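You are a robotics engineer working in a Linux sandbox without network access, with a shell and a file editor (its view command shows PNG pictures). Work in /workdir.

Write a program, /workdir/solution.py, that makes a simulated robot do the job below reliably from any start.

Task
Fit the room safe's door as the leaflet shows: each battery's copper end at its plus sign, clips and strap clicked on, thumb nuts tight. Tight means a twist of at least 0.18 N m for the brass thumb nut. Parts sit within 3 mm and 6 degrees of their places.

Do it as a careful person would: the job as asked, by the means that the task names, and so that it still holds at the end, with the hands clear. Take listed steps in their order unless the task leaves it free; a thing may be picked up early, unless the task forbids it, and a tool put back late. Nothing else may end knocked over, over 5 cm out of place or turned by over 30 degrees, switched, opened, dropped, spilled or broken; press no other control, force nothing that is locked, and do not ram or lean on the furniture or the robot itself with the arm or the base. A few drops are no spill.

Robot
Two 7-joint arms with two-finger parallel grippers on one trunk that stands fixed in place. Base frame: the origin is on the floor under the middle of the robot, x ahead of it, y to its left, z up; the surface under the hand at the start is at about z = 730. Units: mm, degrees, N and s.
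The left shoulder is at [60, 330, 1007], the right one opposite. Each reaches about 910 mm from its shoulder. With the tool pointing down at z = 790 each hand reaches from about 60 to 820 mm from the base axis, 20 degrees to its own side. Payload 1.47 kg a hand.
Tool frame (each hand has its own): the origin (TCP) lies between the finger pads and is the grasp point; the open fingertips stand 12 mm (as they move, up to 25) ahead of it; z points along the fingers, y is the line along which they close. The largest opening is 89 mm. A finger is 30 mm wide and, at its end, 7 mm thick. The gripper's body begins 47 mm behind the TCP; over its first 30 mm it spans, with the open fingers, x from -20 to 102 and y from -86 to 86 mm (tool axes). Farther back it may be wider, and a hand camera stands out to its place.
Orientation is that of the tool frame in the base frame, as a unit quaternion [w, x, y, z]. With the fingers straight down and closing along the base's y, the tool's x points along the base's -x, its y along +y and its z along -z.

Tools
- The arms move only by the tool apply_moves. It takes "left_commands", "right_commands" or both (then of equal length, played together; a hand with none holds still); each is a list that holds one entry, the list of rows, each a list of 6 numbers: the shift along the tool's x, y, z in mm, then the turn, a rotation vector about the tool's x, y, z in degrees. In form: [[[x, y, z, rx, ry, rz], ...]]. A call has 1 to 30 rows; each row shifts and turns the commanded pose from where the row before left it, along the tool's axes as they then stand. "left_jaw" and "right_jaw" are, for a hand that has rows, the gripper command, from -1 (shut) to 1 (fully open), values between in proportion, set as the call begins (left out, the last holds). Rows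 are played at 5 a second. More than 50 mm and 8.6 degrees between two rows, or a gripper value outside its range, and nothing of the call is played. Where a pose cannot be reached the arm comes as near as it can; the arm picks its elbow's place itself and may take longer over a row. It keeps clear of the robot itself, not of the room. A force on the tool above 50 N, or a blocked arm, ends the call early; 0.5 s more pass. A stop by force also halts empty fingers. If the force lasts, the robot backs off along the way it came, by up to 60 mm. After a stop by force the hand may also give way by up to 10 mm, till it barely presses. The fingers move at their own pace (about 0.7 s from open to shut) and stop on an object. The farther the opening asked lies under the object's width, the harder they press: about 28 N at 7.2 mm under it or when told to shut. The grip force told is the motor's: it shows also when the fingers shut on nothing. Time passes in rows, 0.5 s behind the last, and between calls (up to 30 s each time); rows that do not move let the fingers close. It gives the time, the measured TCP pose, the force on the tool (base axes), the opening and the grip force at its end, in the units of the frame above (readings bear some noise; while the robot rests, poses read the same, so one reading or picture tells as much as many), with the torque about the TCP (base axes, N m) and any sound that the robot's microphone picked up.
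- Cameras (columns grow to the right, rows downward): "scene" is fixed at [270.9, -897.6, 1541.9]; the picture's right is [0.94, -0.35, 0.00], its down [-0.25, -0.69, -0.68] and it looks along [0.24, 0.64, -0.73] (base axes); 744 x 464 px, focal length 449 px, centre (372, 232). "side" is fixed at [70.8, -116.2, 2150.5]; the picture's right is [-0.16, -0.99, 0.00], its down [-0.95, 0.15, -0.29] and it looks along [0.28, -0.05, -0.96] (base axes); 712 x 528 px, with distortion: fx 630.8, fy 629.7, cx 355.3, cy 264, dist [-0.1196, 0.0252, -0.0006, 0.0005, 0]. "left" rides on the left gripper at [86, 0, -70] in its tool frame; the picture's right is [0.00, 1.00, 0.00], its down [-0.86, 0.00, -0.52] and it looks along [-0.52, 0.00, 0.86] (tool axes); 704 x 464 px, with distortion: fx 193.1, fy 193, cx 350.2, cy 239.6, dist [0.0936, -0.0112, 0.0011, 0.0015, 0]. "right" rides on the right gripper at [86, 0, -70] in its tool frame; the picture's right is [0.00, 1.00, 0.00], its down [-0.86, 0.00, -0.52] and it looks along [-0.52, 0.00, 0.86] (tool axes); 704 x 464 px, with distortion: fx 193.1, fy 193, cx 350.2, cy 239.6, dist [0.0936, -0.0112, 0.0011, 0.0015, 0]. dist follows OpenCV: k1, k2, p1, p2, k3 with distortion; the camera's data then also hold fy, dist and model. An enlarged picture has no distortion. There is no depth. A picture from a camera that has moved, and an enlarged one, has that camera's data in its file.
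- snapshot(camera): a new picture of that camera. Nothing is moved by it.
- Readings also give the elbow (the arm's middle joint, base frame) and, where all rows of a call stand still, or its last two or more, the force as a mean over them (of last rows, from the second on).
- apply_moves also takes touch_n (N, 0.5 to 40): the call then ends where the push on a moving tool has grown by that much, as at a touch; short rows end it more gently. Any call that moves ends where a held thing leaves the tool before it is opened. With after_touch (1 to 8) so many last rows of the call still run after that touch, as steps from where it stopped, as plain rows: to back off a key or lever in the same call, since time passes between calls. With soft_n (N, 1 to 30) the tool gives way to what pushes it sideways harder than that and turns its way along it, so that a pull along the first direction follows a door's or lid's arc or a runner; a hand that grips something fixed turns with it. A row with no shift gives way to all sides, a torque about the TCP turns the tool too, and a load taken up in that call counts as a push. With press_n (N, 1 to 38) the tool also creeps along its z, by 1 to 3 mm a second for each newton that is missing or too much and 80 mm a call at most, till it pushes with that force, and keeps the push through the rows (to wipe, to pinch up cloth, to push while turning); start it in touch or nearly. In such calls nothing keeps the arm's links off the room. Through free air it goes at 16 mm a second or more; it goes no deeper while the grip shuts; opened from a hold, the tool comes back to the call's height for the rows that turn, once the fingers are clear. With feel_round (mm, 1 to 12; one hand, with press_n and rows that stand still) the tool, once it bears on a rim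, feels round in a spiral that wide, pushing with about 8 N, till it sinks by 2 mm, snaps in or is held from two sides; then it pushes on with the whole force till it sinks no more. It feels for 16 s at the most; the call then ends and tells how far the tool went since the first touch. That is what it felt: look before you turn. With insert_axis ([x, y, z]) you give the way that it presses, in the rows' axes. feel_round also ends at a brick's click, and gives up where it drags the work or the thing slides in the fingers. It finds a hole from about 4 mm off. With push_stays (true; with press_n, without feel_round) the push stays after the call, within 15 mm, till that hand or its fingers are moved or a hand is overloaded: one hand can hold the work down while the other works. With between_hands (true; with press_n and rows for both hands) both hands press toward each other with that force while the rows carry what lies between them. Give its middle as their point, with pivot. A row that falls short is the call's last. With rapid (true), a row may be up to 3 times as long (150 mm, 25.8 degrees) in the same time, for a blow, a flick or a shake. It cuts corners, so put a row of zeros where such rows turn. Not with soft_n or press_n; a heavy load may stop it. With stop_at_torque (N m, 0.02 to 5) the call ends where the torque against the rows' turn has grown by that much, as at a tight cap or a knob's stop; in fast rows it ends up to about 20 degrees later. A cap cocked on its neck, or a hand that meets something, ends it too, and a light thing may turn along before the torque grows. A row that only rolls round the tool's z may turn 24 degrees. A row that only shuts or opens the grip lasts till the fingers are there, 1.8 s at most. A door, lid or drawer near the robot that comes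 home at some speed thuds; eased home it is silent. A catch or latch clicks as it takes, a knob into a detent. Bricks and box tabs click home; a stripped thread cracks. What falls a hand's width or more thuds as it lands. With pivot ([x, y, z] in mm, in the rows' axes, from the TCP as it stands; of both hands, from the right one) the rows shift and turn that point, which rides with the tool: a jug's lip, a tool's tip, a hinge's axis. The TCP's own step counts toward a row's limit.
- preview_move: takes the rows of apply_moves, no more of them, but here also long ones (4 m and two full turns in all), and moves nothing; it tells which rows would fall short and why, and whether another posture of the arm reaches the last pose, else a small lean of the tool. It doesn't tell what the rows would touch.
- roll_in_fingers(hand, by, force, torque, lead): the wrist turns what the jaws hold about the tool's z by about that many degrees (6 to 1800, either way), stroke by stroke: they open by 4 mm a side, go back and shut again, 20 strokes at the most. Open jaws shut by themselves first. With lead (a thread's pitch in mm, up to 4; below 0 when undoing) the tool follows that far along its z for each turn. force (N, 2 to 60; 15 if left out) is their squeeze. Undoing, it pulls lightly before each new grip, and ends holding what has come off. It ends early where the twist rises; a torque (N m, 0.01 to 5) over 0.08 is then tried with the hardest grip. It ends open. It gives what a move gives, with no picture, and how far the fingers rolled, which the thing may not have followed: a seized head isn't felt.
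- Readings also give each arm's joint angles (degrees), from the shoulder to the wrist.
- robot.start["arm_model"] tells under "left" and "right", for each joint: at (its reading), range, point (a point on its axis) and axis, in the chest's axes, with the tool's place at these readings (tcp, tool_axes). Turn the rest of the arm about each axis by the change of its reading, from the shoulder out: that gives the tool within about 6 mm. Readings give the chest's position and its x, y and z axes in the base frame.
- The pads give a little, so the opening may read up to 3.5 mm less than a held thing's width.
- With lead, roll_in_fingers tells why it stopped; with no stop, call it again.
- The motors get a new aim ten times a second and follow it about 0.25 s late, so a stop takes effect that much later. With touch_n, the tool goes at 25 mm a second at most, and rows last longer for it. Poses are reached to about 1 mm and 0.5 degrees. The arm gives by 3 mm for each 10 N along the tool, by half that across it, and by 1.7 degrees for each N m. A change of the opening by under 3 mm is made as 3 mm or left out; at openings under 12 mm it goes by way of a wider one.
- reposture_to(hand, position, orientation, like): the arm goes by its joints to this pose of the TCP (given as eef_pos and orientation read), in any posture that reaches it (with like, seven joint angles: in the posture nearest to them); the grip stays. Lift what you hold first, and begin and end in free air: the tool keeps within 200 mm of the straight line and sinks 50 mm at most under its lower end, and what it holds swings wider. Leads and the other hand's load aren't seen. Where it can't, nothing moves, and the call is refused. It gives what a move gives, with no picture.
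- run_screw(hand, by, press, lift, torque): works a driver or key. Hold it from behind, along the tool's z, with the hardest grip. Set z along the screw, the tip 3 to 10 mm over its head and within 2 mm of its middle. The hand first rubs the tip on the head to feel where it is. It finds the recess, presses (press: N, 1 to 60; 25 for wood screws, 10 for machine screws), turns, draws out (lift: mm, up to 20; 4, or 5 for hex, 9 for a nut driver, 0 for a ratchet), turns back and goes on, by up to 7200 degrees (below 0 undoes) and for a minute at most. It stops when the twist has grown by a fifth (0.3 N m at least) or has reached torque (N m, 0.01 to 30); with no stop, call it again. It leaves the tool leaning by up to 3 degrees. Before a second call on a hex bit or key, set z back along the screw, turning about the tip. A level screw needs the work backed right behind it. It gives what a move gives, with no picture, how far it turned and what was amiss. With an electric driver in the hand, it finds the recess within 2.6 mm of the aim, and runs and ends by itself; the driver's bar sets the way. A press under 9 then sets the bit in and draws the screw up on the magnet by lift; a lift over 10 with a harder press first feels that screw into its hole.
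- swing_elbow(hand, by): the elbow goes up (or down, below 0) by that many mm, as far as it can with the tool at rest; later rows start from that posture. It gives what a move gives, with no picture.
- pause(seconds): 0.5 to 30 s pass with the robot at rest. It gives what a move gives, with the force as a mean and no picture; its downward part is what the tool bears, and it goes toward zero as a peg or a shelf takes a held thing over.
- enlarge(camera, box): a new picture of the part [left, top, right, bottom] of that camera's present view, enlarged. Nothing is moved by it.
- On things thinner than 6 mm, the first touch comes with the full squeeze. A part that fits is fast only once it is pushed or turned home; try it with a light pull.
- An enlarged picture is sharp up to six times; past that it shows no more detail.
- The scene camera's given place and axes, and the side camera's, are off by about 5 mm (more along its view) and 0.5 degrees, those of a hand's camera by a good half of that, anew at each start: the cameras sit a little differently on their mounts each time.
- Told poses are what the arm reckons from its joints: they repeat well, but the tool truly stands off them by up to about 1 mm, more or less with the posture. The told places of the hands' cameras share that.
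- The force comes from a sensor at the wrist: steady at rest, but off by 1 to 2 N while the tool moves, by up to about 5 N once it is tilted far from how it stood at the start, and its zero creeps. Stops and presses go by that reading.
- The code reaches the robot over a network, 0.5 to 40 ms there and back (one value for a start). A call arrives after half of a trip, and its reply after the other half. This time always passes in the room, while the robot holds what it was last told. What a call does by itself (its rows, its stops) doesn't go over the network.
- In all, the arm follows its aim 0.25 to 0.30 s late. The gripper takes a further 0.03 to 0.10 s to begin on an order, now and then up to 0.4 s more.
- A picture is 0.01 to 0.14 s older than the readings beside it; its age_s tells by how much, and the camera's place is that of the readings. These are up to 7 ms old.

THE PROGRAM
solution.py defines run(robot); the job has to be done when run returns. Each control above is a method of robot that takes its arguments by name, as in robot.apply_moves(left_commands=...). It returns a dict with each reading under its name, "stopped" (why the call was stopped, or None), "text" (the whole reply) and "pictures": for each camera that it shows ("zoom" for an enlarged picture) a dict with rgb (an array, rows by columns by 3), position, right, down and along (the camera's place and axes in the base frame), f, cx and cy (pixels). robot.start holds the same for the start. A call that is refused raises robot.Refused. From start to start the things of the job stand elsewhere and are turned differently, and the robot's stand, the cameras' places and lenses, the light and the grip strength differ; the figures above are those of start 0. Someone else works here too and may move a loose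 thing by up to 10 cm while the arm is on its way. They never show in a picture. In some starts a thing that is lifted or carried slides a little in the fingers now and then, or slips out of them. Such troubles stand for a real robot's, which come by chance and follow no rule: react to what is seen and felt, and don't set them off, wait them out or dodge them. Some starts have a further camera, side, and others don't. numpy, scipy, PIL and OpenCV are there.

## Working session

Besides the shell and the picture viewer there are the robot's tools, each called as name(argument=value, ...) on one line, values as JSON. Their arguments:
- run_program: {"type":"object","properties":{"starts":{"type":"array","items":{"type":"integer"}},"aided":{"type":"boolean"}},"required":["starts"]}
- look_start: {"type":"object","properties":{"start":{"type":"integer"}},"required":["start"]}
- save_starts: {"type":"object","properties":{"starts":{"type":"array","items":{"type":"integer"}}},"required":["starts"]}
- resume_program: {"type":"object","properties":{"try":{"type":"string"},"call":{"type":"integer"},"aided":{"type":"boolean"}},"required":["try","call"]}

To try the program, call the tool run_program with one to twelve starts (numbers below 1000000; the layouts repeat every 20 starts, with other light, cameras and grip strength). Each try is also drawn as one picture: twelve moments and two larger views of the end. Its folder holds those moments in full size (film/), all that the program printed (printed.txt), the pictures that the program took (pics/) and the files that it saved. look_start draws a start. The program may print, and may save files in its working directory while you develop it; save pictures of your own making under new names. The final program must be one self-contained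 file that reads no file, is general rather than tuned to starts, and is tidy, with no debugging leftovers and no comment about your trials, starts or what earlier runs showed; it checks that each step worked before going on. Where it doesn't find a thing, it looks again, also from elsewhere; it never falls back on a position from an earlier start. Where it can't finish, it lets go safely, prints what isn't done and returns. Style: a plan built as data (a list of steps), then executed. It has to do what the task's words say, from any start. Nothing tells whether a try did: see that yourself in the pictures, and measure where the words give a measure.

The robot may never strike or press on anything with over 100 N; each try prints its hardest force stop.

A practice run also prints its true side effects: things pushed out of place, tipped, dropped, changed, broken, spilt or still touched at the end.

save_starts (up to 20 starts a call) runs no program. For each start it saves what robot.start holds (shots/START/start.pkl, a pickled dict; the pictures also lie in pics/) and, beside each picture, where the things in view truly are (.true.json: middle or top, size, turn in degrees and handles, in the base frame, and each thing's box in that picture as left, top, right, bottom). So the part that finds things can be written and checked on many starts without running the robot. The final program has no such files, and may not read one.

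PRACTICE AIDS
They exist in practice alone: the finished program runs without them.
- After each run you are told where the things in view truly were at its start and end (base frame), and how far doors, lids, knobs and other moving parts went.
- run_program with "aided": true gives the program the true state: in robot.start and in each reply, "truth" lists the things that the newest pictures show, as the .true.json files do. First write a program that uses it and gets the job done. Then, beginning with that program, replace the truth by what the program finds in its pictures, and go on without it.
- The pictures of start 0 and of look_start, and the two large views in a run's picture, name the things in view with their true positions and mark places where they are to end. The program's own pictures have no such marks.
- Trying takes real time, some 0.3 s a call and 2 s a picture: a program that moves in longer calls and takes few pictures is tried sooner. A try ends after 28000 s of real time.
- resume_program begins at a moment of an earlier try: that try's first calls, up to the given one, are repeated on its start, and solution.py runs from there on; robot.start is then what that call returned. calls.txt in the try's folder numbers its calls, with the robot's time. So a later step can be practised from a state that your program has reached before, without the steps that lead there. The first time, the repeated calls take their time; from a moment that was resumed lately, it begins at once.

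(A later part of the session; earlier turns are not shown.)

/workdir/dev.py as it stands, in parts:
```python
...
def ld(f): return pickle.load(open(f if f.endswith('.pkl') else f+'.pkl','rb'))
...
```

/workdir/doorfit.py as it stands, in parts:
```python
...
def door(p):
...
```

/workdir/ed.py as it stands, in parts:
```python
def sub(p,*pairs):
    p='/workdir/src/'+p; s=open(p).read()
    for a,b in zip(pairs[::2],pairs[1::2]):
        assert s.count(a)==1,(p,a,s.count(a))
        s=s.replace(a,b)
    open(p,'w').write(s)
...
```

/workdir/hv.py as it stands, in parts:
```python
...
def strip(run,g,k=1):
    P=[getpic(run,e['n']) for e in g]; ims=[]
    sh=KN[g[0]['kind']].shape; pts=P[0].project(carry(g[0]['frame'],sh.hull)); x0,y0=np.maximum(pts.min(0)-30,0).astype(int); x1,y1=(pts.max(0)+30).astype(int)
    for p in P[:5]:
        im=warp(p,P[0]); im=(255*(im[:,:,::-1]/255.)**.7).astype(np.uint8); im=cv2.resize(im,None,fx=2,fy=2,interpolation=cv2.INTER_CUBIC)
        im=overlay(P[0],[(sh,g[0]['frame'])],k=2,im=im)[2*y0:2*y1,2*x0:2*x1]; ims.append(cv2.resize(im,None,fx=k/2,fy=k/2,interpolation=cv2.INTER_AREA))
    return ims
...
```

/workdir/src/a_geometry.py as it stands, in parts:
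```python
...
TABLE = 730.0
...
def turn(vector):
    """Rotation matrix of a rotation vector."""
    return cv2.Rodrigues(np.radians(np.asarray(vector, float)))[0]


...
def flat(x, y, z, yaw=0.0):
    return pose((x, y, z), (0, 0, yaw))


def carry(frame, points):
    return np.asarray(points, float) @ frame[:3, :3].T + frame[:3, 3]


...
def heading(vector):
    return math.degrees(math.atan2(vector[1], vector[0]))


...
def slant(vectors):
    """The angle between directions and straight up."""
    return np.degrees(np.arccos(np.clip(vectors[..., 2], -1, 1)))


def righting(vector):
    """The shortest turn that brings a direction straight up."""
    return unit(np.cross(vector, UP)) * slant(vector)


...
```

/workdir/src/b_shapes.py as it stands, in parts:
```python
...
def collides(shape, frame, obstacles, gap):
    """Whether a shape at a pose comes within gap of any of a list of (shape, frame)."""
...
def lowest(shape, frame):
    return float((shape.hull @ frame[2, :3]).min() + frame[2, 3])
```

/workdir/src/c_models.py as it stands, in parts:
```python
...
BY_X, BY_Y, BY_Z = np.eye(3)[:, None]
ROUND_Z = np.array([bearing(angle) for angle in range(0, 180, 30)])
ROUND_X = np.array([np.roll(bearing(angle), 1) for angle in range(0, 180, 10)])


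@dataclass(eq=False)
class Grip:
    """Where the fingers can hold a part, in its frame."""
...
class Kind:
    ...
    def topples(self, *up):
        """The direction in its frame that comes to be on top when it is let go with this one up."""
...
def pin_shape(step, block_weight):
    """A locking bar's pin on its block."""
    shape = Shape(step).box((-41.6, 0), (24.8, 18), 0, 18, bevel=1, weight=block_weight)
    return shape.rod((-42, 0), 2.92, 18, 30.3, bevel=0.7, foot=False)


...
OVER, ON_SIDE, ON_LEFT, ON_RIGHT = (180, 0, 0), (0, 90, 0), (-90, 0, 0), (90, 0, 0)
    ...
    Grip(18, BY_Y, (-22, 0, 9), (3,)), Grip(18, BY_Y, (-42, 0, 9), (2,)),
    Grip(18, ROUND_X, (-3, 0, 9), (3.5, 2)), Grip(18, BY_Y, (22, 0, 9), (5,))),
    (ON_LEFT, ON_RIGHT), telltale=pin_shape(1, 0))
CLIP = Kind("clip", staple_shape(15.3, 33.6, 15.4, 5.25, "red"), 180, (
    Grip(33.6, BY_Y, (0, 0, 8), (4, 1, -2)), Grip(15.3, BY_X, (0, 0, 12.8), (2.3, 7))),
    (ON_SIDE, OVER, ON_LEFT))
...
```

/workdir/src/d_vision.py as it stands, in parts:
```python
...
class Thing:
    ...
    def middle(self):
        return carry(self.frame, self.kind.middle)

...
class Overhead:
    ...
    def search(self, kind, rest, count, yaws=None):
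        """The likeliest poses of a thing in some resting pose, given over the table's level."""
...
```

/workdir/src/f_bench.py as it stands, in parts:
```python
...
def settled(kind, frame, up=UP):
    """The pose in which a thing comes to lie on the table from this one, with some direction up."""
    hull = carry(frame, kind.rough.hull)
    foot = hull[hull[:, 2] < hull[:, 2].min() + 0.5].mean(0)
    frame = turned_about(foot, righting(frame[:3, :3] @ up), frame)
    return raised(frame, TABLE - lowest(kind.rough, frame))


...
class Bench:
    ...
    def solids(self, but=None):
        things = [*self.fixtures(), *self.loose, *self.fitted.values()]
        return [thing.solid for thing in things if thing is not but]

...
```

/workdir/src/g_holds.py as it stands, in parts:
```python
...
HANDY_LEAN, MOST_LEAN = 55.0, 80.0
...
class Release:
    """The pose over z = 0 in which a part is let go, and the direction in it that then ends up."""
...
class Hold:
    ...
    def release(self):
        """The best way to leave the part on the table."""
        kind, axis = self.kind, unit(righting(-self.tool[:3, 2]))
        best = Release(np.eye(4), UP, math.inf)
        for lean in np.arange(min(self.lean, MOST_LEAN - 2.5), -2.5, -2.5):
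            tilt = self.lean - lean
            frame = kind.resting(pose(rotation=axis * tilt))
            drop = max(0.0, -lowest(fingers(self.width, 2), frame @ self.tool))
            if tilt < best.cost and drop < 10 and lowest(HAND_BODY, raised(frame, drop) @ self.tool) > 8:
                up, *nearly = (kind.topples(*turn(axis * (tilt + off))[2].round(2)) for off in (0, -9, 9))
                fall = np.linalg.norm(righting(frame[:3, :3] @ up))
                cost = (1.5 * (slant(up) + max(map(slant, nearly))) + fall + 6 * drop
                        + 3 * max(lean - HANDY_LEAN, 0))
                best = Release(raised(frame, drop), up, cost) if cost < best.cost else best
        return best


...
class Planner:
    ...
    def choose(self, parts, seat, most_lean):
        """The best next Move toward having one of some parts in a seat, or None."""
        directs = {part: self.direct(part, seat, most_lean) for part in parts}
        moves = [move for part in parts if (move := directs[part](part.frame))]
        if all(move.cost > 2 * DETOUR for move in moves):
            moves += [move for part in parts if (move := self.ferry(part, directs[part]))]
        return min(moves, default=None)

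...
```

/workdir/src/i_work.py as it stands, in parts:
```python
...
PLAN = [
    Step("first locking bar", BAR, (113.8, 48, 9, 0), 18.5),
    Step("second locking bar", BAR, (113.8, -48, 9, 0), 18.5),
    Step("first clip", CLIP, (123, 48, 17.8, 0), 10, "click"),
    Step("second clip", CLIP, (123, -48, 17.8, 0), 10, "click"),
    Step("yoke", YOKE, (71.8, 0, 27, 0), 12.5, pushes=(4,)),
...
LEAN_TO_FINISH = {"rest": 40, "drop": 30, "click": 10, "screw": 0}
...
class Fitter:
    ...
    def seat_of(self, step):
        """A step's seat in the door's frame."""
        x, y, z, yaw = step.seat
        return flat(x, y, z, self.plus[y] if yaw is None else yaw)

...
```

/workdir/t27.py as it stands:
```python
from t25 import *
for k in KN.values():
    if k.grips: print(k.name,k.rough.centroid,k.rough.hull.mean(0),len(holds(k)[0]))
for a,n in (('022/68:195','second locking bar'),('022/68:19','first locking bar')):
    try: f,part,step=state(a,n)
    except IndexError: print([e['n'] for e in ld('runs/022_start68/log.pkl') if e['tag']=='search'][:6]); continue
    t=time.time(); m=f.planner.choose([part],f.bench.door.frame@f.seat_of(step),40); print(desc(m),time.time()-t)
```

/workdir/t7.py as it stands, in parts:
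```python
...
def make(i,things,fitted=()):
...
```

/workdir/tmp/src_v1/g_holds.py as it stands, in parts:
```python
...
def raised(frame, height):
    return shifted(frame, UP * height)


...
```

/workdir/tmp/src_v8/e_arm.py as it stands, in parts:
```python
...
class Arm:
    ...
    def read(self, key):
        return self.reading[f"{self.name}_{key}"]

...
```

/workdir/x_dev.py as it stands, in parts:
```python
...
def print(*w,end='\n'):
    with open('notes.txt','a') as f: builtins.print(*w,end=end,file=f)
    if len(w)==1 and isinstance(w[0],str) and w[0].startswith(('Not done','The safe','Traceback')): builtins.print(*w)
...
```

```bash
cd /workdir && for s in 61 64 66 69 70 71; do grep -A16 "STEP first locking" runs/022_start$s/printed.txt | grep -E "grip|down" | cut -c1-160; done; echo; for r in 017 020 021 022; do for d in runs/${r}_start*; do grep -hE "identify|slipped|: the|: no|: there" $d/printed.txt 2>/dev/null | sed 's/\[p[0-9]*\]//g' | cut -c1-150 | sed "s|^|$(basename $d) |"; done; done | head -120
```

```text
  grip 18 14 18.0 21.1 [-0.7, 0.1, 0.2] [-24.3, 8.6, 26.3, 148.7, -9.1, 23.9, 3.9]
  down [-0.32 -0.27  0.64] [-0.2, 0.2, -1.9] 
  grip 18 14 18.1 27.6 [0.3, 0.4, -0.3] [-37.4, 11.4, 13.4, 143.4, -6.7, 25.7, -29.8]
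  down [ 0.35 -0.24  0.6 ] [0.1, -0.1, -2.2] 
  grip 18 14 18.0 25.2 [0.7, 0.7, 0.0] [8.7, -23.0, 35.3, 177.7, 12.0, 28.7, -58.2]
  down [-0.22  0.34  0.59] [-0.1, -0.4, -1.7] 
  grip 18 14 18.0 25.0 [-0.1, 0.2, 0.1] [5.4, -9.0, -12.7, 169.2, -5.8, 19.9, -96.1]
  down [-0.09  0.05  0.41] [0.0, -0.5, -2.2] 
  grip 18 14 18.0 26.8 [-0.4, 0.1, 0.0] [-40.1, 12.4, 13.7, 141.9, -6.1, 26.1, 17.1]
  down [ 0.32  0.02 -0.16] [-0.2, 0.0, -2.2] 
  grip 18 14 18.1 24.4 [-0.4, -0.3, 0.0] [-32.5, 5.4, -18.7, 152.2, 5.1, 22.6, -109.3]
  down [-0.28 -0.24  0.17] [-0.1, 0.0, -2.0] 

017_start1 first clip: the clip isn't where it was
017_start1       identify clip [(0.73, array([ 304., -554.,  738.]), 0), (0.73, array([ 304., -554.,  738.]), 0), (0.6, array([ 304., -553.,  737.]), 180), (0.6,
017_start1       identify clip [(0.83, array([ 304., -554.,  738.]), 0), (0.83, array([ 304., -554.,  738.]), 0), (0.54, array([ 304., -554.,  738.]), 90), (0.52
017_start1   pull stopped in row 3 (right hand): the force on the tool changed by as much as was asked; the commanded pose now lies on the row's line, as far alo
017_start1   pull stopped in row 3 (right hand): the force on the tool changed by as much as was asked; the commanded pose now lies on the row's line, as far alo
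017_start1 battery strap: the right arm didn't get there (stopped in row 7 (right hand): the held thing left the tool; the commanded pose is now the measured one
017_start1       identify strap [(0.79, array([500., 105., 732.]), 11), (0.74, array([497., 106., 739.]), 178), (0.74, array([497., 106., 739.]), 178), (0.74, ar
017_start1       identify strap [(0.16, array([503.,  85., 739.]), 90), (0.13, array([503., 107., 737.]), 180), (0.12, array([498., 107., 736.]), 0), (0.11, arra
017_start1       identify strap [(0.02, array([502., 106., 736.]), 180), (0.02, array([502., 106., 736.]), 180), (0.02, array([503.,  97., 739.]), 90), (0.02, ar
017_start1       identify strap [(0.34, array([522., -95., 757.]), 81), (0.3, array([ 521., -115.,  762.]), 7), (0.23, array([ 519., -110.,  765.]), 91), (0.22, 
017_start1       identify strap [(0.33, array([524., -90., 747.]), 7), (0.27, array([539., -94., 740.]), 3), (0.25, array([517., -91., 748.]), 8), (0.22, array([
017_start1 battery strap: the fingers didn't close on the strap
017_start1       identify strap [(0.27, array([527., -88., 773.]), 92), (0.25, array([519., -91., 734.]), 11), (0.23, array([520., -89., 773.]), 92), (0.21, arra
017_start1       identify strap [(0.02, array([502., 107., 738.]), 180), (0.02, array([502., 107., 738.]), 180), (0.02, array([489., 104., 738.]), 180), (0.02, a
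017_start1       identify strap [(0.3, array([ 521., -115.,  761.]), 6), (0.24, array([ 518., -104.,  769.]), 89), (0.23, array([ 519., -109.,  764.]), 91), (0.2
017_start1       identify strap [(0.27, array([ 503., -102.,  746.]), 110), (0.22, array([ 524., -108.,  758.]), 14), (0.21, array([ 524., -106.,  768.]), 164), 
017_start1       identify strap [(0.18, array([401., -84., 756.]), 75), (0.16, array([329., -86., 746.]), 84), (0.16, array([340., -89., 761.]), 85), (0.14, arra
017_start1       identify strap [(0.02, array([502., 106., 736.]), 180), (0.02, array([502., 106., 736.]), 180), (0.02, array([498., 106., 740.]), 90), (0.02, ar
017_start1       identify strap [(0.3, array([ 522., -115.,  761.]), 7), (0.27, array([514., -94., 756.]), 81), (0.25, array([527., -82., 756.]), 95), (0.25, arr
017_start1       identify strap [(0.17, array([394., -85., 756.]), 76), (0.17, array([ 268., -177.,  752.]), 88), (0.15, array([335., -87., 756.]), 76), (0.13, a
017_start1 battery strap: no strap is to be found
017_start1       identify strap [(0.31, array([519., -89., 747.]), 3), (0.27, array([527., -88., 772.]), 92), (0.23, array([520., -89., 773.]), 92), (0.22, array
017_start1       identify strap [(0.23, array([513., -90., 747.]), 7), (0.19, array([523., -81., 759.]), 90), (0.19, array([527., -77., 752.]), 87), (0.15, array
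017_start1       identify strap [(0.02, array([502., 106., 737.]), 180), (0.02, array([502., 106., 737.]), 180), (0.02, array([502., 106., 737.]), 0), (0.02, arr
017_start1       identify strap [(0.34, array([521., -94., 757.]), 81), (0.3, array([ 522., -115.,  761.]), 7), (0.26, array([514., -93., 756.]), 89), (0.24, arr
017_start1       identify strap [(0.25, array([518., -91., 748.]), 8), (0.19, array([527., -78., 752.]), 89), (0.18, array([ 523., -107.,  761.]), 5), (0.18, arr
017_start1       identify strap [(0.24, array([ 262., -214.,  769.]), 108), (0.24, array([ 261., -223.,  769.]), 109), (0.19, array([ 267., -177.,  751.]), 87), 
017_start1       identify strap [(0.02, array([502., 107., 737.]), 180), (0.02, array([502., 107., 737.]), 180), (0.02, array([498., 106., 740.]), 90), (0.02, ar
017_start1       identify strap [(0.34, array([522., -94., 757.]), 81), (0.34, array([520., -95., 758.]), 82), (0.29, array([ 521., -115.,  762.]), 7), (0.28, ar
017_start1       identify strap [(0.2, array([ 525., -105.,  757.]), 15), (0.18, array([537., -90., 742.]), 178), (0.18, array([519., -92., 735.]), 7), (0.15, ar
017_start1       identify strap [(0.29, array([ 261., -228.,  770.]), 107), (0.25, array([ 261., -220.,  770.]), 107), (0.2, array([ 258., -214.,  762.]), 110), 
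017_start1 battery strap: no strap is to be found
017_start14   pull stopped in row 4 (right hand): the force on the tool changed by as much as was asked; the commanded pose now lies on the row's line, as far alo
017_start14   pull stopped in row 4 (right hand): the force on the tool changed by as much as was asked; the commanded pose now lies on the row's line, as far alo
017_start14 battery 3: the fingers met something on their way to the battery
017_start14       identify battery [(0.79, array([493.,  68., 737.]), 0), (0.79, array([493.,  68., 737.]), 0), (0.79, array([493.,  68., 737.]), 0), (0.54, array
017_start14   identify battery [(0.4, array([494.,  69., 737.]), 0), (0.18, array([493.,  77., 737.]), 0), (0.1, array([495.,  74., 737.]), 0), (0.08, array([495.
017_start14       identify strap [(0.7, array([508.,  93., 737.]), 0), (0.7, array([508.,  93., 737.]), 0), (0.53, array([509.,  91., 737.]), 180), (0.5, array([4
017_start14   pull stopped in row 4 (right hand): the force on the tool changed by as much as was asked; the commanded pose now lies on the row's line, as far alo
017_start15 first locking bar: the fingers didn't close on the locking bar
017_start15       identify locking bar [(0.64, array([ 603., -260.,  750.]), 2), (0.63, array([ 603., -261.,  751.]), 2), (0.53, array([ 704., -383.,  749.]), 5),
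017_start15       identify locking bar [(0.52, array([ 605., -259.,  745.]), 0), (0.51, array([ 599., -261.,  739.]), 90), (0.45, array([ 590., -240.,  739.]), 90
017_start15   pull stopped in row 3 (right hand): the force on the tool changed by as much as was asked; the commanded pose now lies on the row's line, as far alo
017_start15   pull stopped in row 3 (right hand): the force on the tool changed by as much as was asked; the commanded pose now lies on the row's line, as far alo
017_start15 battery 3: the right arm didn't get there (stopped in row 8 (right hand): the held thing left the tool; the commanded pose is now the measured one)
017_start15       identify battery [(0.81, array([452., -74., 737.]), 0), (0.81, array([452., -74., 737.]), 0), (0.8, array([451., -74., 738.]), 0), (0.8, array([
017_start15       identify battery [(0.77, array([450., -75., 737.]), 0), (0.76, array([450., -75., 737.]), 0), (0.76, array([450., -75., 737.]), 0), (0.76, array
017_start15   pull stopped in row 2 (left hand): the force on the tool changed by as much as was asked; the commanded pose now lies on the row's line, as far alon
017_start2   pull stopped in row 2 (right hand): the force on the tool changed by as much as was asked; the commanded pose now lies on the row's line, as far alo
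017_start2   pull stopped in row 4 (right hand): the force on the tool changed by as much as was asked; the commanded pose now lies on the row's line, as far alo
017_start2 yoke: the right arm didn't get there (stopped in row 5 (right hand): the held thing left the tool; the commanded pose is now the measured one)
017_start2       identify yoke [(0.76, array([ 682., -543.,  738.]), 0), (0.76, array([ 682., -542.,  738.]), 0), (0.76, array([ 682., -542.,  738.]), 0), (0.76,
017_start2       identify yoke [(0.69, array([ 683., -542.,  739.]), 0), (0.69, array([ 683., -542.,  739.]), 0), (0.66, array([ 683., -542.,  739.]), 0), (0.66,
017_start2 battery 3: the fingers didn't close on the battery
017_start2       identify battery [(0.72, array([629., 156., 738.]), 0), (0.72, array([629., 156., 738.]), 0), (0.72, array([629., 156., 738.]), 0), (0.67, array
017_start2       identify battery [(0.83, array([630., 156., 737.]), 0), (0.83, array([630., 156., 737.]), 0), (0.83, array([630., 156., 737.]), 0), (0.83, array
017_start2   pull stopped in row 4 (left hand): the force on the tool changed by as much as was asked; the commanded pose now lies on the row's line, as far alon
017_start4   pull stopped in row 5 (right hand): the force on the tool changed by as much as was asked; the commanded pose now lies on the row's line, as far alo
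017_start4   pull stopped in row 4 (right hand): the force on the tool changed by as much as was asked; the commanded pose now lies on the row's line, as far alo
017_start4 battery 2: the right arm didn't get there (stopped in row 5 (right hand): the held thing left the tool; the commanded pose is now the measured one)
017_start4       identify battery [(0.77, array([453., -32., 736.]), 1), (0.77, array([453., -32., 736.]), 1), (0.77, array([453., -32., 737.]), 0), (0.77, array
017_start4       identify battery [(0.8, array([453., -32., 737.]), 0), (0.8, array([453., -32., 737.]), 0), (0.8, array([453., -32., 737.]), 0), (0.8, array([45
017_start4   pull stopped in row 5 (left hand): the force on the tool changed by as much as was asked; the commanded pose now lies on the row's line, as far alon
017_start5   pull stopped in row 2 (right hand): the force on the tool changed by as much as was asked; the commanded pose now lies on the row's line, as far alo
017_start5   pull stopped in row 2 (right hand): the force on the tool changed by as much as was asked; the commanded pose now lies on the row's line, as far alo
017_start5 small gear: the small gear doesn't sit in the fingers as it should
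017_start5     identify small gear [(0.47, array([736.,   2., 739.]), 0), (0.41, array([731.,   5., 743.]), 90), (0.41, array([733.,   2., 743.]), 90), (0.4, arr
017_start5       identify small gear [(0.34, array([736.,   2., 738.]), 0), (0.34, array([736.,   2., 738.]), 0), (0.34, array([736.,   2., 738.]), 0), (0.26, ar
017_start5 small gear: the small gear doesn't sit in the fingers as it should
017_start5     identify small gear [(0.46, array([735.,   2., 739.]), 0), (0.46, array([735.,   2., 738.]), 0), (0.41, array([734.,   4., 743.]), 90), (0.38, arr
017_start5       identify small gear [(0.34, array([736.,   2., 739.]), 0), (0.34, array([736.,   2., 739.]), 0), (0.27, array([738.,   4., 739.]), 0), (0.26, ar
017_start5   pull stopped in row 4 (right hand): the force on the tool changed by as much as was asked; the commanded pose now lies on the row's line, as far alo
017_start8 first locking bar: the right arm didn't get there (stopped in row 5 (right hand): the held thing left the tool; the commanded pose is now the measured
017_start8       identify locking bar [(0.73, array([ 342., -751.,  745.]), 0), (0.73, array([ 342., -751.,  745.]), 0), (0.73, array([ 342., -751.,  745.]), 0),
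017_start8       identify locking bar [(0.41, array([ 332., -744.,  745.]), 0), (0.41, array([ 332., -744.,  745.]), 0), (0.4, array([ 342., -744.,  739.]), 90),
017_start8   pull stopped in row 2 (right hand): the force on the tool changed by as much as was asked; the commanded pose now lies on the row's line, as far alo
017_start8   pull stopped in row 2 (right hand): the force on the tool changed by as much as was asked; the commanded pose now lies on the row's line, as far alo
017_start8 yoke: the yoke has slid in the fingers
017_start8 yoke: the right arm didn't get there (stopped in row 11 (right hand): the held thing left the tool; the commanded pose is now the measured one)
017_start8       identify yoke [(0.81, array([ 460., -445.,  739.]), 3), (0.81, array([ 460., -445.,  738.]), 0), (0.81, array([ 460., -445.,  739.]), 2), (0.48,
017_start8       identify yoke [(0.83, array([ 460., -446.,  739.]), 0), (0.82, array([ 460., -446.,  739.]), 0), (0.82, array([ 460., -446.,  739.]), 0), (0.59,
017_start8 key barrel: the left arm didn't get there (stopped in row 5 (left hand): the held thing left the tool; the commanded pose is now the measured one)
017_start8       identify key barrel [(0.81, array([570., 144., 743.]), 0), (0.81, array([570., 144., 743.]), 0), (0.81, array([570., 144., 743.]), 0), (0.81, ar
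017_start8       identify key barrel [(0.83, array([569., 143., 743.]), 0), (0.83, array([569., 143., 743.]), 0), (0.82, array([569., 143., 743.]), 0), (0.82, ar
017_start8   pull stopped in row 3 (right hand): the force on the tool changed by as much as was asked; the commanded pose now lies on the row's line, as far alo
017_start9   pull stopped in row 4 (right hand): the force on the tool changed by as much as was asked; the commanded pose now lies on the row's line, as far alo
017_start9   pull stopped in row 4 (right hand): the force on the tool changed by as much as was asked; the commanded pose now lies on the row's line, as far alo
017_start9   pull stopped in row 4 (left hand): the force on the tool changed by as much as was asked; the commanded pose now lies on the row's line, as far alon
020_start23   pull stopped in row 4 (right hand): the force on the tool changed by as much as was asked; the commanded pose now lies on the row's line, as far alo
020_start23   pull stopped in row 4 (right hand): the force on the tool changed by as much as was asked; the commanded pose now lies on the row's line, as far alo
020_start23 yoke: the yoke isn't where it was
020_start23       identify yoke [(0.78, array([ 424., -591.,  736.]), 0), (0.73, array([ 426., -591.,  738.]), 0), (0.38, array([ 429., -593.,  737.]), 180)]
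020_start23         identify yoke [(0.77, array([ 424., -591.,  738.]), 0), (0.5, array([ 424., -600.,  738.]), 0), (0.45, array([ 424., -604.,  738.]), 0)]
020_start23   pull stopped in row 4 (left hand): the force on the tool changed by as much as was asked; the commanded pose now lies on the row's line, as far alon
020_start23 first thumb nut: the right arm didn't get there (stopped in row 5 (right hand): the held thing left the tool; the commanded pose is now the measured o
020_start23       identify thumb nut [(0.25, array([ 578., -469.,  750.]), 19), (0.24, array([ 585., -460.,  753.]), 11), (0.22, array([ 577., -465.,  747.]), 3)]
020_start23         identify thumb nut [(0.74, array([ 358., -616.,  737.]), 0), (0.71, array([ 358., -616.,  740.]), 180), (0.24, array([ 357., -617.,  735.]), 1
020_start23 second thumb nut: the right arm didn't get there (stopped in row 6 (right hand): the held thing left the tool; the commanded pose is now the measured 
020_start23       identify thumb nut [(0.83, array([ 521., -452.,  736.]), 180), (0.71, array([ 522., -451.,  737.]), 0), (0.43, array([ 524., -455.,  739.]), 0)]
020_start23         identify thumb nut [(0.67, array([ 521., -452.,  736.]), 180), (0.32, array([ 521., -451.,  737.]), 0), (0.3, array([ 521., -452.,  733.]), 0)
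020_start23       identify thumb nut [(0.44, array([ 535., -477.,  739.]), 180), (0.24, array([ 536., -476.,  745.]), 18), (0.23, array([ 535., -480.,  744.]), 90
020_start23         identify thumb nut [(0.6, array([ 531., -479.,  742.]), 90), (0.59, array([ 534., -477.,  742.]), 90), (0.24, array([ 535., -477.,  739.]), 18
020_start23       identify thumb nut [(0.84, array([ 531., -491.,  739.]), 180), (0.83, array([ 531., -491.,  735.]), 0), (0.33, array([ 531., -491.,  737.]), 171
020_start23         identify thumb nut [(0.72, array([ 532., -491.,  737.]), 0), (0.62, array([ 532., -491.,  740.]), 178), (0.56, array([ 531., -491.,  737.]), 1
020_start26   pull stopped in row 3 (right hand): the force on the tool changed by as much as was asked; the commanded pose now lies on the row's line, as far alo
020_start26   pull stopped in row 4 (right hand): the force on the tool changed by as much as was asked; the commanded pose now lies on the row's line, as far alo
020_start26 yoke: the yoke isn't where it was
020_start26       identify yoke [(0.73, array([ 341., -398.,  737.]), 0), (0.39, array([ 341., -400.,  724.]), 180), (0.35, array([ 341., -401.,  741.]), 180)]
020_start26         identify yoke [(0.73, array([ 343., -399.,  738.]), 0), (0.43, array([ 345., -401.,  739.]), 180), (0.41, array([ 349., -411.,  737.]), 180)]
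020_start26   pull stopped in row 3 (left hand): the force on the tool changed by as much as was asked; the commanded pose now lies on the row's line, as far alon
020_start30   pull stopped in row 3 (right hand): the force on the tool changed by as much as was asked; the commanded pose now lies on the row's line, as far alo
020_start30   pull stopped in row 4 (right hand): the force on the tool changed by as much as was asked; the commanded pose now lies on the row's line, as far alo
020_start30   pull stopped in row 5 (left hand): the force on the tool changed by as much as was asked; the commanded pose now lies on the row's line, as far alon
020_start32 first clip: the fingers didn't close on the clip
020_start32       identify clip [(0.75, array([ 460., -612.,  738.]), 0), (0.61, array([ 460., -612.,  738.]), 180), (0.56, array([ 460., -612.,  738.]), 90)]
020_start32         identify clip [(0.81, array([ 460., -612.,  737.]), 0), (0.61, array([ 460., -611.,  736.]), 90), (0.42, array([ 460., -612.,  737.]), 180)]
020_start32   pull stopped in row 2 (right hand): the force on the tool changed by as much as was asked; the commanded pose now lies on the row's line, as far alo
020_start32   pull stopped in row 2 (right hand): the force on the tool changed by as much as was asked; the commanded pose now lies on the row's line, as far alo
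020_start32   pull stopped in row 4 (left hand): the force on the tool changed by as much as was asked; the commanded pose now lies on the row's line, as far alon
020_start36 first locking bar: the fingers didn't close on the locking bar
```

```bash
cd /workdir && cat > t28.py <<'E'
import re,glob,os
for r in ('017','020','021','022'):
    for d in sorted(glob.glob(f'runs/{r}_start*')):
        if not os.path.exists(d+'/printed.txt'): continue
        L=open(d+'/printed.txt').read().splitlines(); out=[]
        for i,l in enumerate(L):
            if 'held thing left' in l and 'missed' not in l and ': the ' in l or 'slipped out' in l or 'has slid' in l:
                l=re.sub(r'\[p\d+\]','',l).strip()
                row=re.search(r'row (\d+)',l); ids=[x for x in L[i+1:i+8] if 'identify' in x]
                m=re.search(r'\(([\d.]+), array\(\[\s*([-\d.]+),\s*([-\d.]+),\s*([-\d.]+)\]\), (\d+)\)',ids[min(1,len(ids)-1)]) if ids else None
                out.append('%s %s %s'%(l.split(':')[0].replace('first ','').replace('second ',''),'slid' if 'slid' in l else 'r'+(row[1] if row else '?'),'z%d/t%s'%(float(m[4])-730,m[5]) if m and 'slid' not in l else ''))
        print(d[5:].replace('_start','/'),'; '.join(out))
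E
python t28.py; python -c "import mujoco" 2>&1 | tail -1
```

```text
017/1 battery strap r7 z9/t90
017/14 
017/15 battery 3 r8 z7/t0
017/2 yoke r5 z9/t0
017/4 battery 2 r5 z7/t0
017/5 
017/8 locking bar r5 z15/t0; yoke slid ; yoke r11 z9/t0; key barrel r5 z13/t0
017/9 
020/23 thumb nut r5 z7/t0; thumb nut r6 z6/t180
020/26 
020/30 
020/32 
020/36 
020/37 
020/38 
020/39 
021/40 battery 3 slid 
021/41 
021/42 clip r8 z8/t0; clip r17 z8/t0; circuit board r6 z9/t0
021/44 
021/45 
021/47 
021/48 
021/49 
021/51 
021/53 battery strap slid ; thumb nut r8 z8/t0
021/54 
021/58 
022/61 
022/64 
022/65 clip r12 z13/t179
022/66 
022/68 locking bar r4 z9/t90; locking bar r6 z9/t90; locking bar r6 z9/t90; yoke r6 z9/t0; gear bridge r6 z9/t0
022/69 clip r13 z7/t0
022/70 small gear r6 z9/t0
022/71 
```

```bash
cd /workdir && cat ed.py && python - <<'E'
from ed import *
sub('c_models.py',
'for angle in range(0, 180, 10)])\n\n\n@dataclass(eq=False)\nclass Grip','for angle in range(0, 180, 30)])\n\n\n@dataclass(eq=False)\nclass Grip',
'''Grip(18, ROUND_X, (-3, 0, 9), (3.5, 2)), Grip(18, BY_Y, (22, 0, 9), (5,))),
    (ON_LEFT, ON_RIGHT), telltale=pin_shape(1, 0))''','''Grip(18, ROUND_X, (-3, 0, 9), (3.5,)), Grip(18, BY_Y, (22, 0, 9), (5,)),
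    Grip(5.8, BY_X, (-42, 0, 27), (5.5,))), (ON_LEFT, ON_RIGHT), telltale=pin_shape(1, 0))''',
'Grip(33.6, BY_Y, (0, 0, 8), (4, 1, -2))','Grip(33.6, BY_Y, (0, 0, 8), (4, 1, -2, -5))')
sub('g_holds.py',
'''                up, *nearly = (kind.topples(*turn(axis * (tilt + off))[2].round(2)) for off in (0, -9, 9))
                fall = np.linalg.norm(righting(frame[:3, :3] @ up))
                cost = (1.5 * (slant(up) + max(map(slant, nearly))) + fall + 6 * drop
                        + 3 * max(lean - HANDY_LEAN, 0))
''','''                ups = [kind.topples(*turn(axis * (tilt + off))[2].round(2)) for off in (0, -9, 9, 18)]
                fall = np.linalg.norm(righting(frame[:3, :3] @ ups[0]))
                # A part that lies on the lower finger is apt to roll back as that is drawn away.
                cost = (1.5 * slant(ups[0]) + sum(map(slant, ups[1:])) / 2 + fall + 6 * drop
                        + 3 * max(lean - HANDY_LEAN, 0) + 60 * abs((frame @ self.tool)[2, 1]))
''','best = Release(raised(frame, drop), up, cost) if','best = Release(raised(frame, drop), ups[0], cost) if')
E
export OMP_NUM_THREADS=1; python t27.py | tail -3; python t25.py | tail -12
```

```text
def sub(p,*pairs):
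    p='/workdir/src/'+p; s=open(p).read()
    for a,b in zip(pairs[::2],pairs[1::2]):
        assert s.count(a)==1,(p,a,s.count(a))
        s=s.replace(a,b)
    open(p,'w').write(s)
def between(p,start,end,new):
    p='/workdir/src/'+p; s=open(p).read(); i=s.index(start); j=s.index(end,i) if end else len(s)
    open(p,'w').write(s[:i]+new+s[j:])
thumb nut [ 0.   -0.    8.04] [-0.   -0.    7.14] 4104
('ferry', 'right', 5.8, 90, 14, np.float64(168.8), array([ 273., -543.,  733.]), 'tilt', np.float64(20.0), 'ends', np.float64(0.0), 'pick', np.float64(0.0), 'put', np.float64(70.0)) 8.348843812942505
[14, 16, 22, 24, 30, 32]
[[  0.5    0.86   0.   -59.13]
 [  0.86  -0.5    0.    10.76]
 [  0.     0.    -1.    21.01]
 [  0.     0.     0.     1.  ]]
right 33.6 180 9.0 0 406.0 90.0 120.0
right 33.6 180 13.0 0 405.0 90.0 120.0
right 33.6 180 13.0 0 447.6 90.0 120.0
```

```bash
cd /workdir && cat > t29.py <<'E'
# Monte-Carlo of fallen poses: python t29.py seed count [kind words]
from t7 import *
Bs=ld('tmp/benches.pkl'); seed,N=int(sys.argv[1]),int(sys.argv[2]); words=sys.argv[3:]
r=np.random.default_rng(seed); steps=[s for s in PLAN if not words or any(w in s.name for w in words)]
def case(n):
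    r=np.random.default_rng([seed,n]); i=int(r.integers(20)); step=steps[n%len(steps)]; f=make(i,Bs[i]); B=f.bench
    for a in f.arms: a.aim=a.berth
    for s in PLAN:
        p=[p for p in B.loose if p.kind is s.kind][0]; B.loose.remove(p)
        if s is step: break
        p.frame=B.door.frame@f.seat_of(s); B.fitted[s]=p
    seat=raised(B.door.frame@f.seat_of(step),step.stand); k=step.kind; ondoor=r.random()<0.5
    ri=int(r.integers(len(k.rests)))
    for _ in range(400):
        xy=p.middle[:2]+(seat[:2,3]-p.middle[:2])*r.uniform(0,1.05)+r.normal(0,20,2)
        F=flat(*xy,TABLE,r.uniform(0,360))@k.rests[ri]; d=carry(inverse(B.door.frame),[*xy,TABLE])
        if ondoor!=(abs(d[0])<150 and abs(d[1])<95): continue
        if ondoor: F=raised(F,5.3+B.door.frame[2,3]-TABLE)
        if not collides(k.rough,F,B.solids(),0.1): break
    else: return None
    p.frame=F; B.loose.append(p); return f,p,step,seat,i,ri,d
if __name__=='__main__':
  bad=Counter(); tot=Counter()
  for n in range(N):
    c=case(n)
    if not c: continue
    f,p,step,seat,i,ri,d=c; P=f.planner; t=time.time(); txt=[]; ok=False; yaw=heading((inverse(f.bench.door.frame)@p.frame)[:3,1 if abs(p.frame[2,1])<.7 else 0])
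    for _ in range(5):
        m=P.choose([p],seat,LEAN_TO_FINISH[step.finish])
        if not m: break
        R=m.hold.release
        if m.to_seat: ok=True; txt.append('D%d'%m.hold.lean); break
        txt.append('F(w%g l%d p%d pick%d put%d drop%d ->%d)'%(m.hold.width,m.hold.lean,m.play,slant(-(p.frame@m.hold.tool)[:3,2]),slant(-(m.goal@m.hold.tool)[:3,2]),lowest(p.kind.rough,m.goal)-TABLE+.5,slant(R.up)))
        p.frame=settled(p.kind,m.goal,R.up)
    key=p.kind.name,ri,'door' if abs(d[0])<150 and abs(d[1])<95 else 'table'; tot[key]+=1; bad[key]+=not ok
    print('ok ' if ok else 'BAD',n,'L%d'%i,*key,d[:2].round(),round(yaw),' '.join(txt),'%.0fs'%(time.time()-t),flush=True)
  print({k:(bad[k],tot[k]) for k in sorted(tot) if bad[k]}, sum(bad.values()), sum(tot.values()))
E
export OMP_NUM_THREADS=1; (timeout 560 python t29.py 1 150 > tmp/mc1.txt 2>&1 &) ; timeout 560 python t29.py 2 150 > tmp/mc2.txt 2>&1; sleep 5; wc -l tmp/mc?.txt; grep -h BAD tmp/mc?.txt | cut -c1-170; tail -qn1 tmp/mc?.txt | cut -c1-300
```

```text
  25 tmp/mc1.txt
  51 tmp/mc2.txt
  76 total
BAD 2 L12 clip 1 door [102.  14.] 66  2s
BAD 10 L3 battery 0 door [-79.  65.] 17  2s
BAD 17 L14 thumb nut 2 door [101.  15.] 85  6s
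BAD 20 L6 clip 2 door [136.   9.] -92  2s
BAD 24 L0 motor 0 door [54.  1.] -116  3s
BAD 6 L4 motor 2 door [-30.  14.] 110  18s
BAD 12 L11 battery 0 door [-56. -19.] -92  2s
BAD 20 L6 clip 1 table [374. -38.] 59  1s
BAD 34 L1 thumb nut 2 door [49. 69.] 165  3s
BAD 44 L1 large gear 2 door [ 53. -79.] -21  10s
BAD 24 L0 motor 0 door [54.  1.] -116  3s
ok  52 L2 thumb nut 0 door [63. 78.] -123 F(w25.2 l10 p5 pick10 put10 drop0 ->0) D0 1s
```

```bash
cd /workdir && cat tmp/mc?.txt | awk '{t=$NF; sub("s","",t); if (t+0>9 || /->/) print}' | cut -c1-190 | sort -k4,5 | head -60
```

```text
ok  11 L10 battery 0 door [-58.  -8.] -47 F(w14 l10 p9 pick10 put10 drop0 ->0) D0 2s
ok  11 L18 battery 0 table [-185.   33.] 45 F(w14 l0 p9 pick0 put0 drop0 ->0) D0 2s
ok  12 L17 battery 0 door [-55.   0.] -142 F(w14 l10 p5 pick10 put10 drop0 ->0) D0 1s
ok  28 L5 battery 0 door [-118.   66.] -104 F(w14 l0 p9 pick0 put0 drop0 ->0) D0 1s
ok  30 L5 battery 0 door [-52.   1.] 88 F(w14 l0 p5 pick0 put0 drop0 ->0) D0 2s
ok  27 L13 circuit board 1 table [ -13. -112.] 77 F(w44 l150 p14 pick29 put72 drop0 ->0) D0 0s
ok  45 L1 circuit board 1 door [-28. -41.] -65 F(w44 l140 p9 pick40 put70 drop0 ->0) D0 1s
ok  9 L18 circuit board 1 door [-39. -31.] 172 F(w44 l140 p5 pick40 put70 drop0 ->0) D0 3s
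ok  9 L5 circuit board 1 table [ 408. -218.] 102 F(w44 l119 p14 pick60 put50 drop0 ->0) D0 3s
ok  3 L18 clip 1 table [175.  -1.] 31 F(w33.6 l80 p5 pick10 put65 drop0 ->0) D0 8s
ok  21 L3 clip 2 table [214. -93.] -4 F(w33.6 l160 p14 pick20 put59 drop0 ->90) F(w33.6 l70 p14 pick20 put54 drop0 ->0) D0 23s
ok  38 L9 clip 2 table [257.  60.] -81 F(w33.6 l160 p9 pick20 put59 drop0 ->90) F(w33.6 l70 p14 pick20 put54 drop0 ->0) D0 35s
ok  2 L10 clip 3 table [338.  45.] -49 F(w15.3 l70 p14 pick20 put54 drop0 ->0) D0 11s
ok  21 L12 clip 3 door [104. -79.] 146 F(w15.3 l80 p9 pick10 put54 drop0 ->0) D0 3s
ok  39 L12 clip 3 table [187. -84.] 146 F(w15.3 l50 p14 pick40 put37 drop0 ->0) D0 2s
ok  15 L5 gear bridge 2 table [-266.  -52.] -168 F(w23.2 l130 p14 pick50 put62 drop0 ->0) D0 4s
ok  51 L3 gear bridge 2 table [274. 146.] 84 F(w23.2 l130 p14 pick50 put62 drop0 ->0) D0 3s
ok  23 L0 key barrel 2 table [ 56. 106.] -10 F(w20 l150 p14 pick30 put54 drop0 ->87) F(w21.7 l80 p5 pick16 put62 drop0 ->0) D0 91s
ok  23 L14 key barrel 1 table [-153.  128.] 57 F(w21.7 l40 p5 pick47 put37 drop0 ->0) D0 1s
ok  41 L12 key barrel 1 table [-191.  -48.] 77 F(w21.7 l40 p14 pick47 put37 drop0 ->0) D0 1s
ok  5 L15 key barrel 2 table [-213.   50.] 62 F(w20 l160 p14 pick20 put54 drop0 ->87) F(w21.7 l80 p5 pick16 put62 drop0 ->0) D0 274s
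ok  5 L16 key barrel 1 table [-191.  143.] 123 F(w20 l90 p14 pick3 put62 drop0 ->0) D0 6s
BAD 44 L1 large gear 2 door [ 53. -79.] -21  10s
ok  26 L8 large gear 1 door [-24.  -2.] -79 F(w47.45 l140 p9 pick40 put62 drop0 ->0) D0 9s
ok  8 L0 large gear 1 table [283. 163.] 105 F(w47.45 l140 p14 pick40 put62 drop0 ->0) D0 10s
ok  0 L9 locking bar 1 table [291. -35.] -118 F(w5.8 l90 p14 pick0 put70 drop0 ->0) D0 6s
ok  1 L5 locking bar 2 table [-171.   62.] 66 F(w5.8 l90 p5 pick0 put70 drop0 ->0) D0 6s
ok  18 L7 locking bar 0 door [105.  25.] -92 F(w18 l0 p9 pick0 put0 drop0 ->0) D0 1s
ok  18 L8 locking bar 0 table [ -84. -129.] -113 F(w18 l0 p14 pick0 put0 drop0 ->0) D0 1s
ok  19 L18 locking bar 1 door [125. -17.] -165 F(w18 l90 p9 pick59 put54 drop0 ->1) D0 8s
ok  19 L2 locking bar 1 table [229.  32.] -67 F(w5.8 l90 p9 pick0 put70 drop0 ->0) D0 1s
ok  37 L19 locking bar 2 table [310.  20.] -164 F(w18 l90 p14 pick40 put57 drop0 ->2) D0 2s
ok  42 L8 motor 0 door [-37.  -8.] -82 F(w24 l0 p9 pick0 put0 drop0 ->0) D0 3s
ok  24 L10 motor 1 table [   6. -177.] 63 F(w20 l90 p14 pick40 put55 drop0 ->0) D0 20s
BAD 6 L4 motor 2 door [-30.  14.] 110  18s
ok  25 L14 small gear 2 table [-435. -118.] -132 F(w25.6 l70 p14 pick20 put54 drop0 ->0) D0 8s
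ok  43 L4 small gear 2 table [-100. -147.] 175 F(w25.6 l70 p14 pick20 put54 drop0 ->0) D0 10s
ok  7 L15 small gear 1 table [-205.   50.] 70 F(w25.6 l160 p14 pick20 put54 drop0 ->90) F(w25.6 l80 p14 pick17 put54 drop0 ->0) D0 371s
ok  14 L17 strap 1 table [-19. 236.] -127 F(w4 l90 p14 pick49 put62 drop0 ->0) D0 2s
ok  17 L0 thumb nut 1 table [-177.  -87.] 68 F(w25.2 l160 p5 pick20 put57 drop0 ->90) F(w25.2 l90 p9 pick14 put54 drop0 ->0) D0 41s
ok  35 L15 thumb nut 1 door [114.   2.] -113 F(w25.2 l160 p9 pick20 put57 drop0 ->89) F(w25.2 l80 p14 pick17 put54 drop0 ->0) D0 36s
ok  52 L2 thumb nut 0 door [63. 78.] -123 F(w25.2 l10 p5 pick10 put10 drop0 ->0) D0 1s
ok  4 L12 yoke 1 table [247.  81.] -102 F(w39.7 l90 p14 pick16 put55 drop0 ->0) D0 3s
ok  4 L16 yoke 1 table [250.  20.] 48 F(w39.7 l90 p14 pick16 put55 drop0 ->0) D0 3s
ok  40 L12 yoke 2 door [80. -8.] -162 F(w21.4 l140 p9 pick40 put74 drop0 ->0) D0 4s
```

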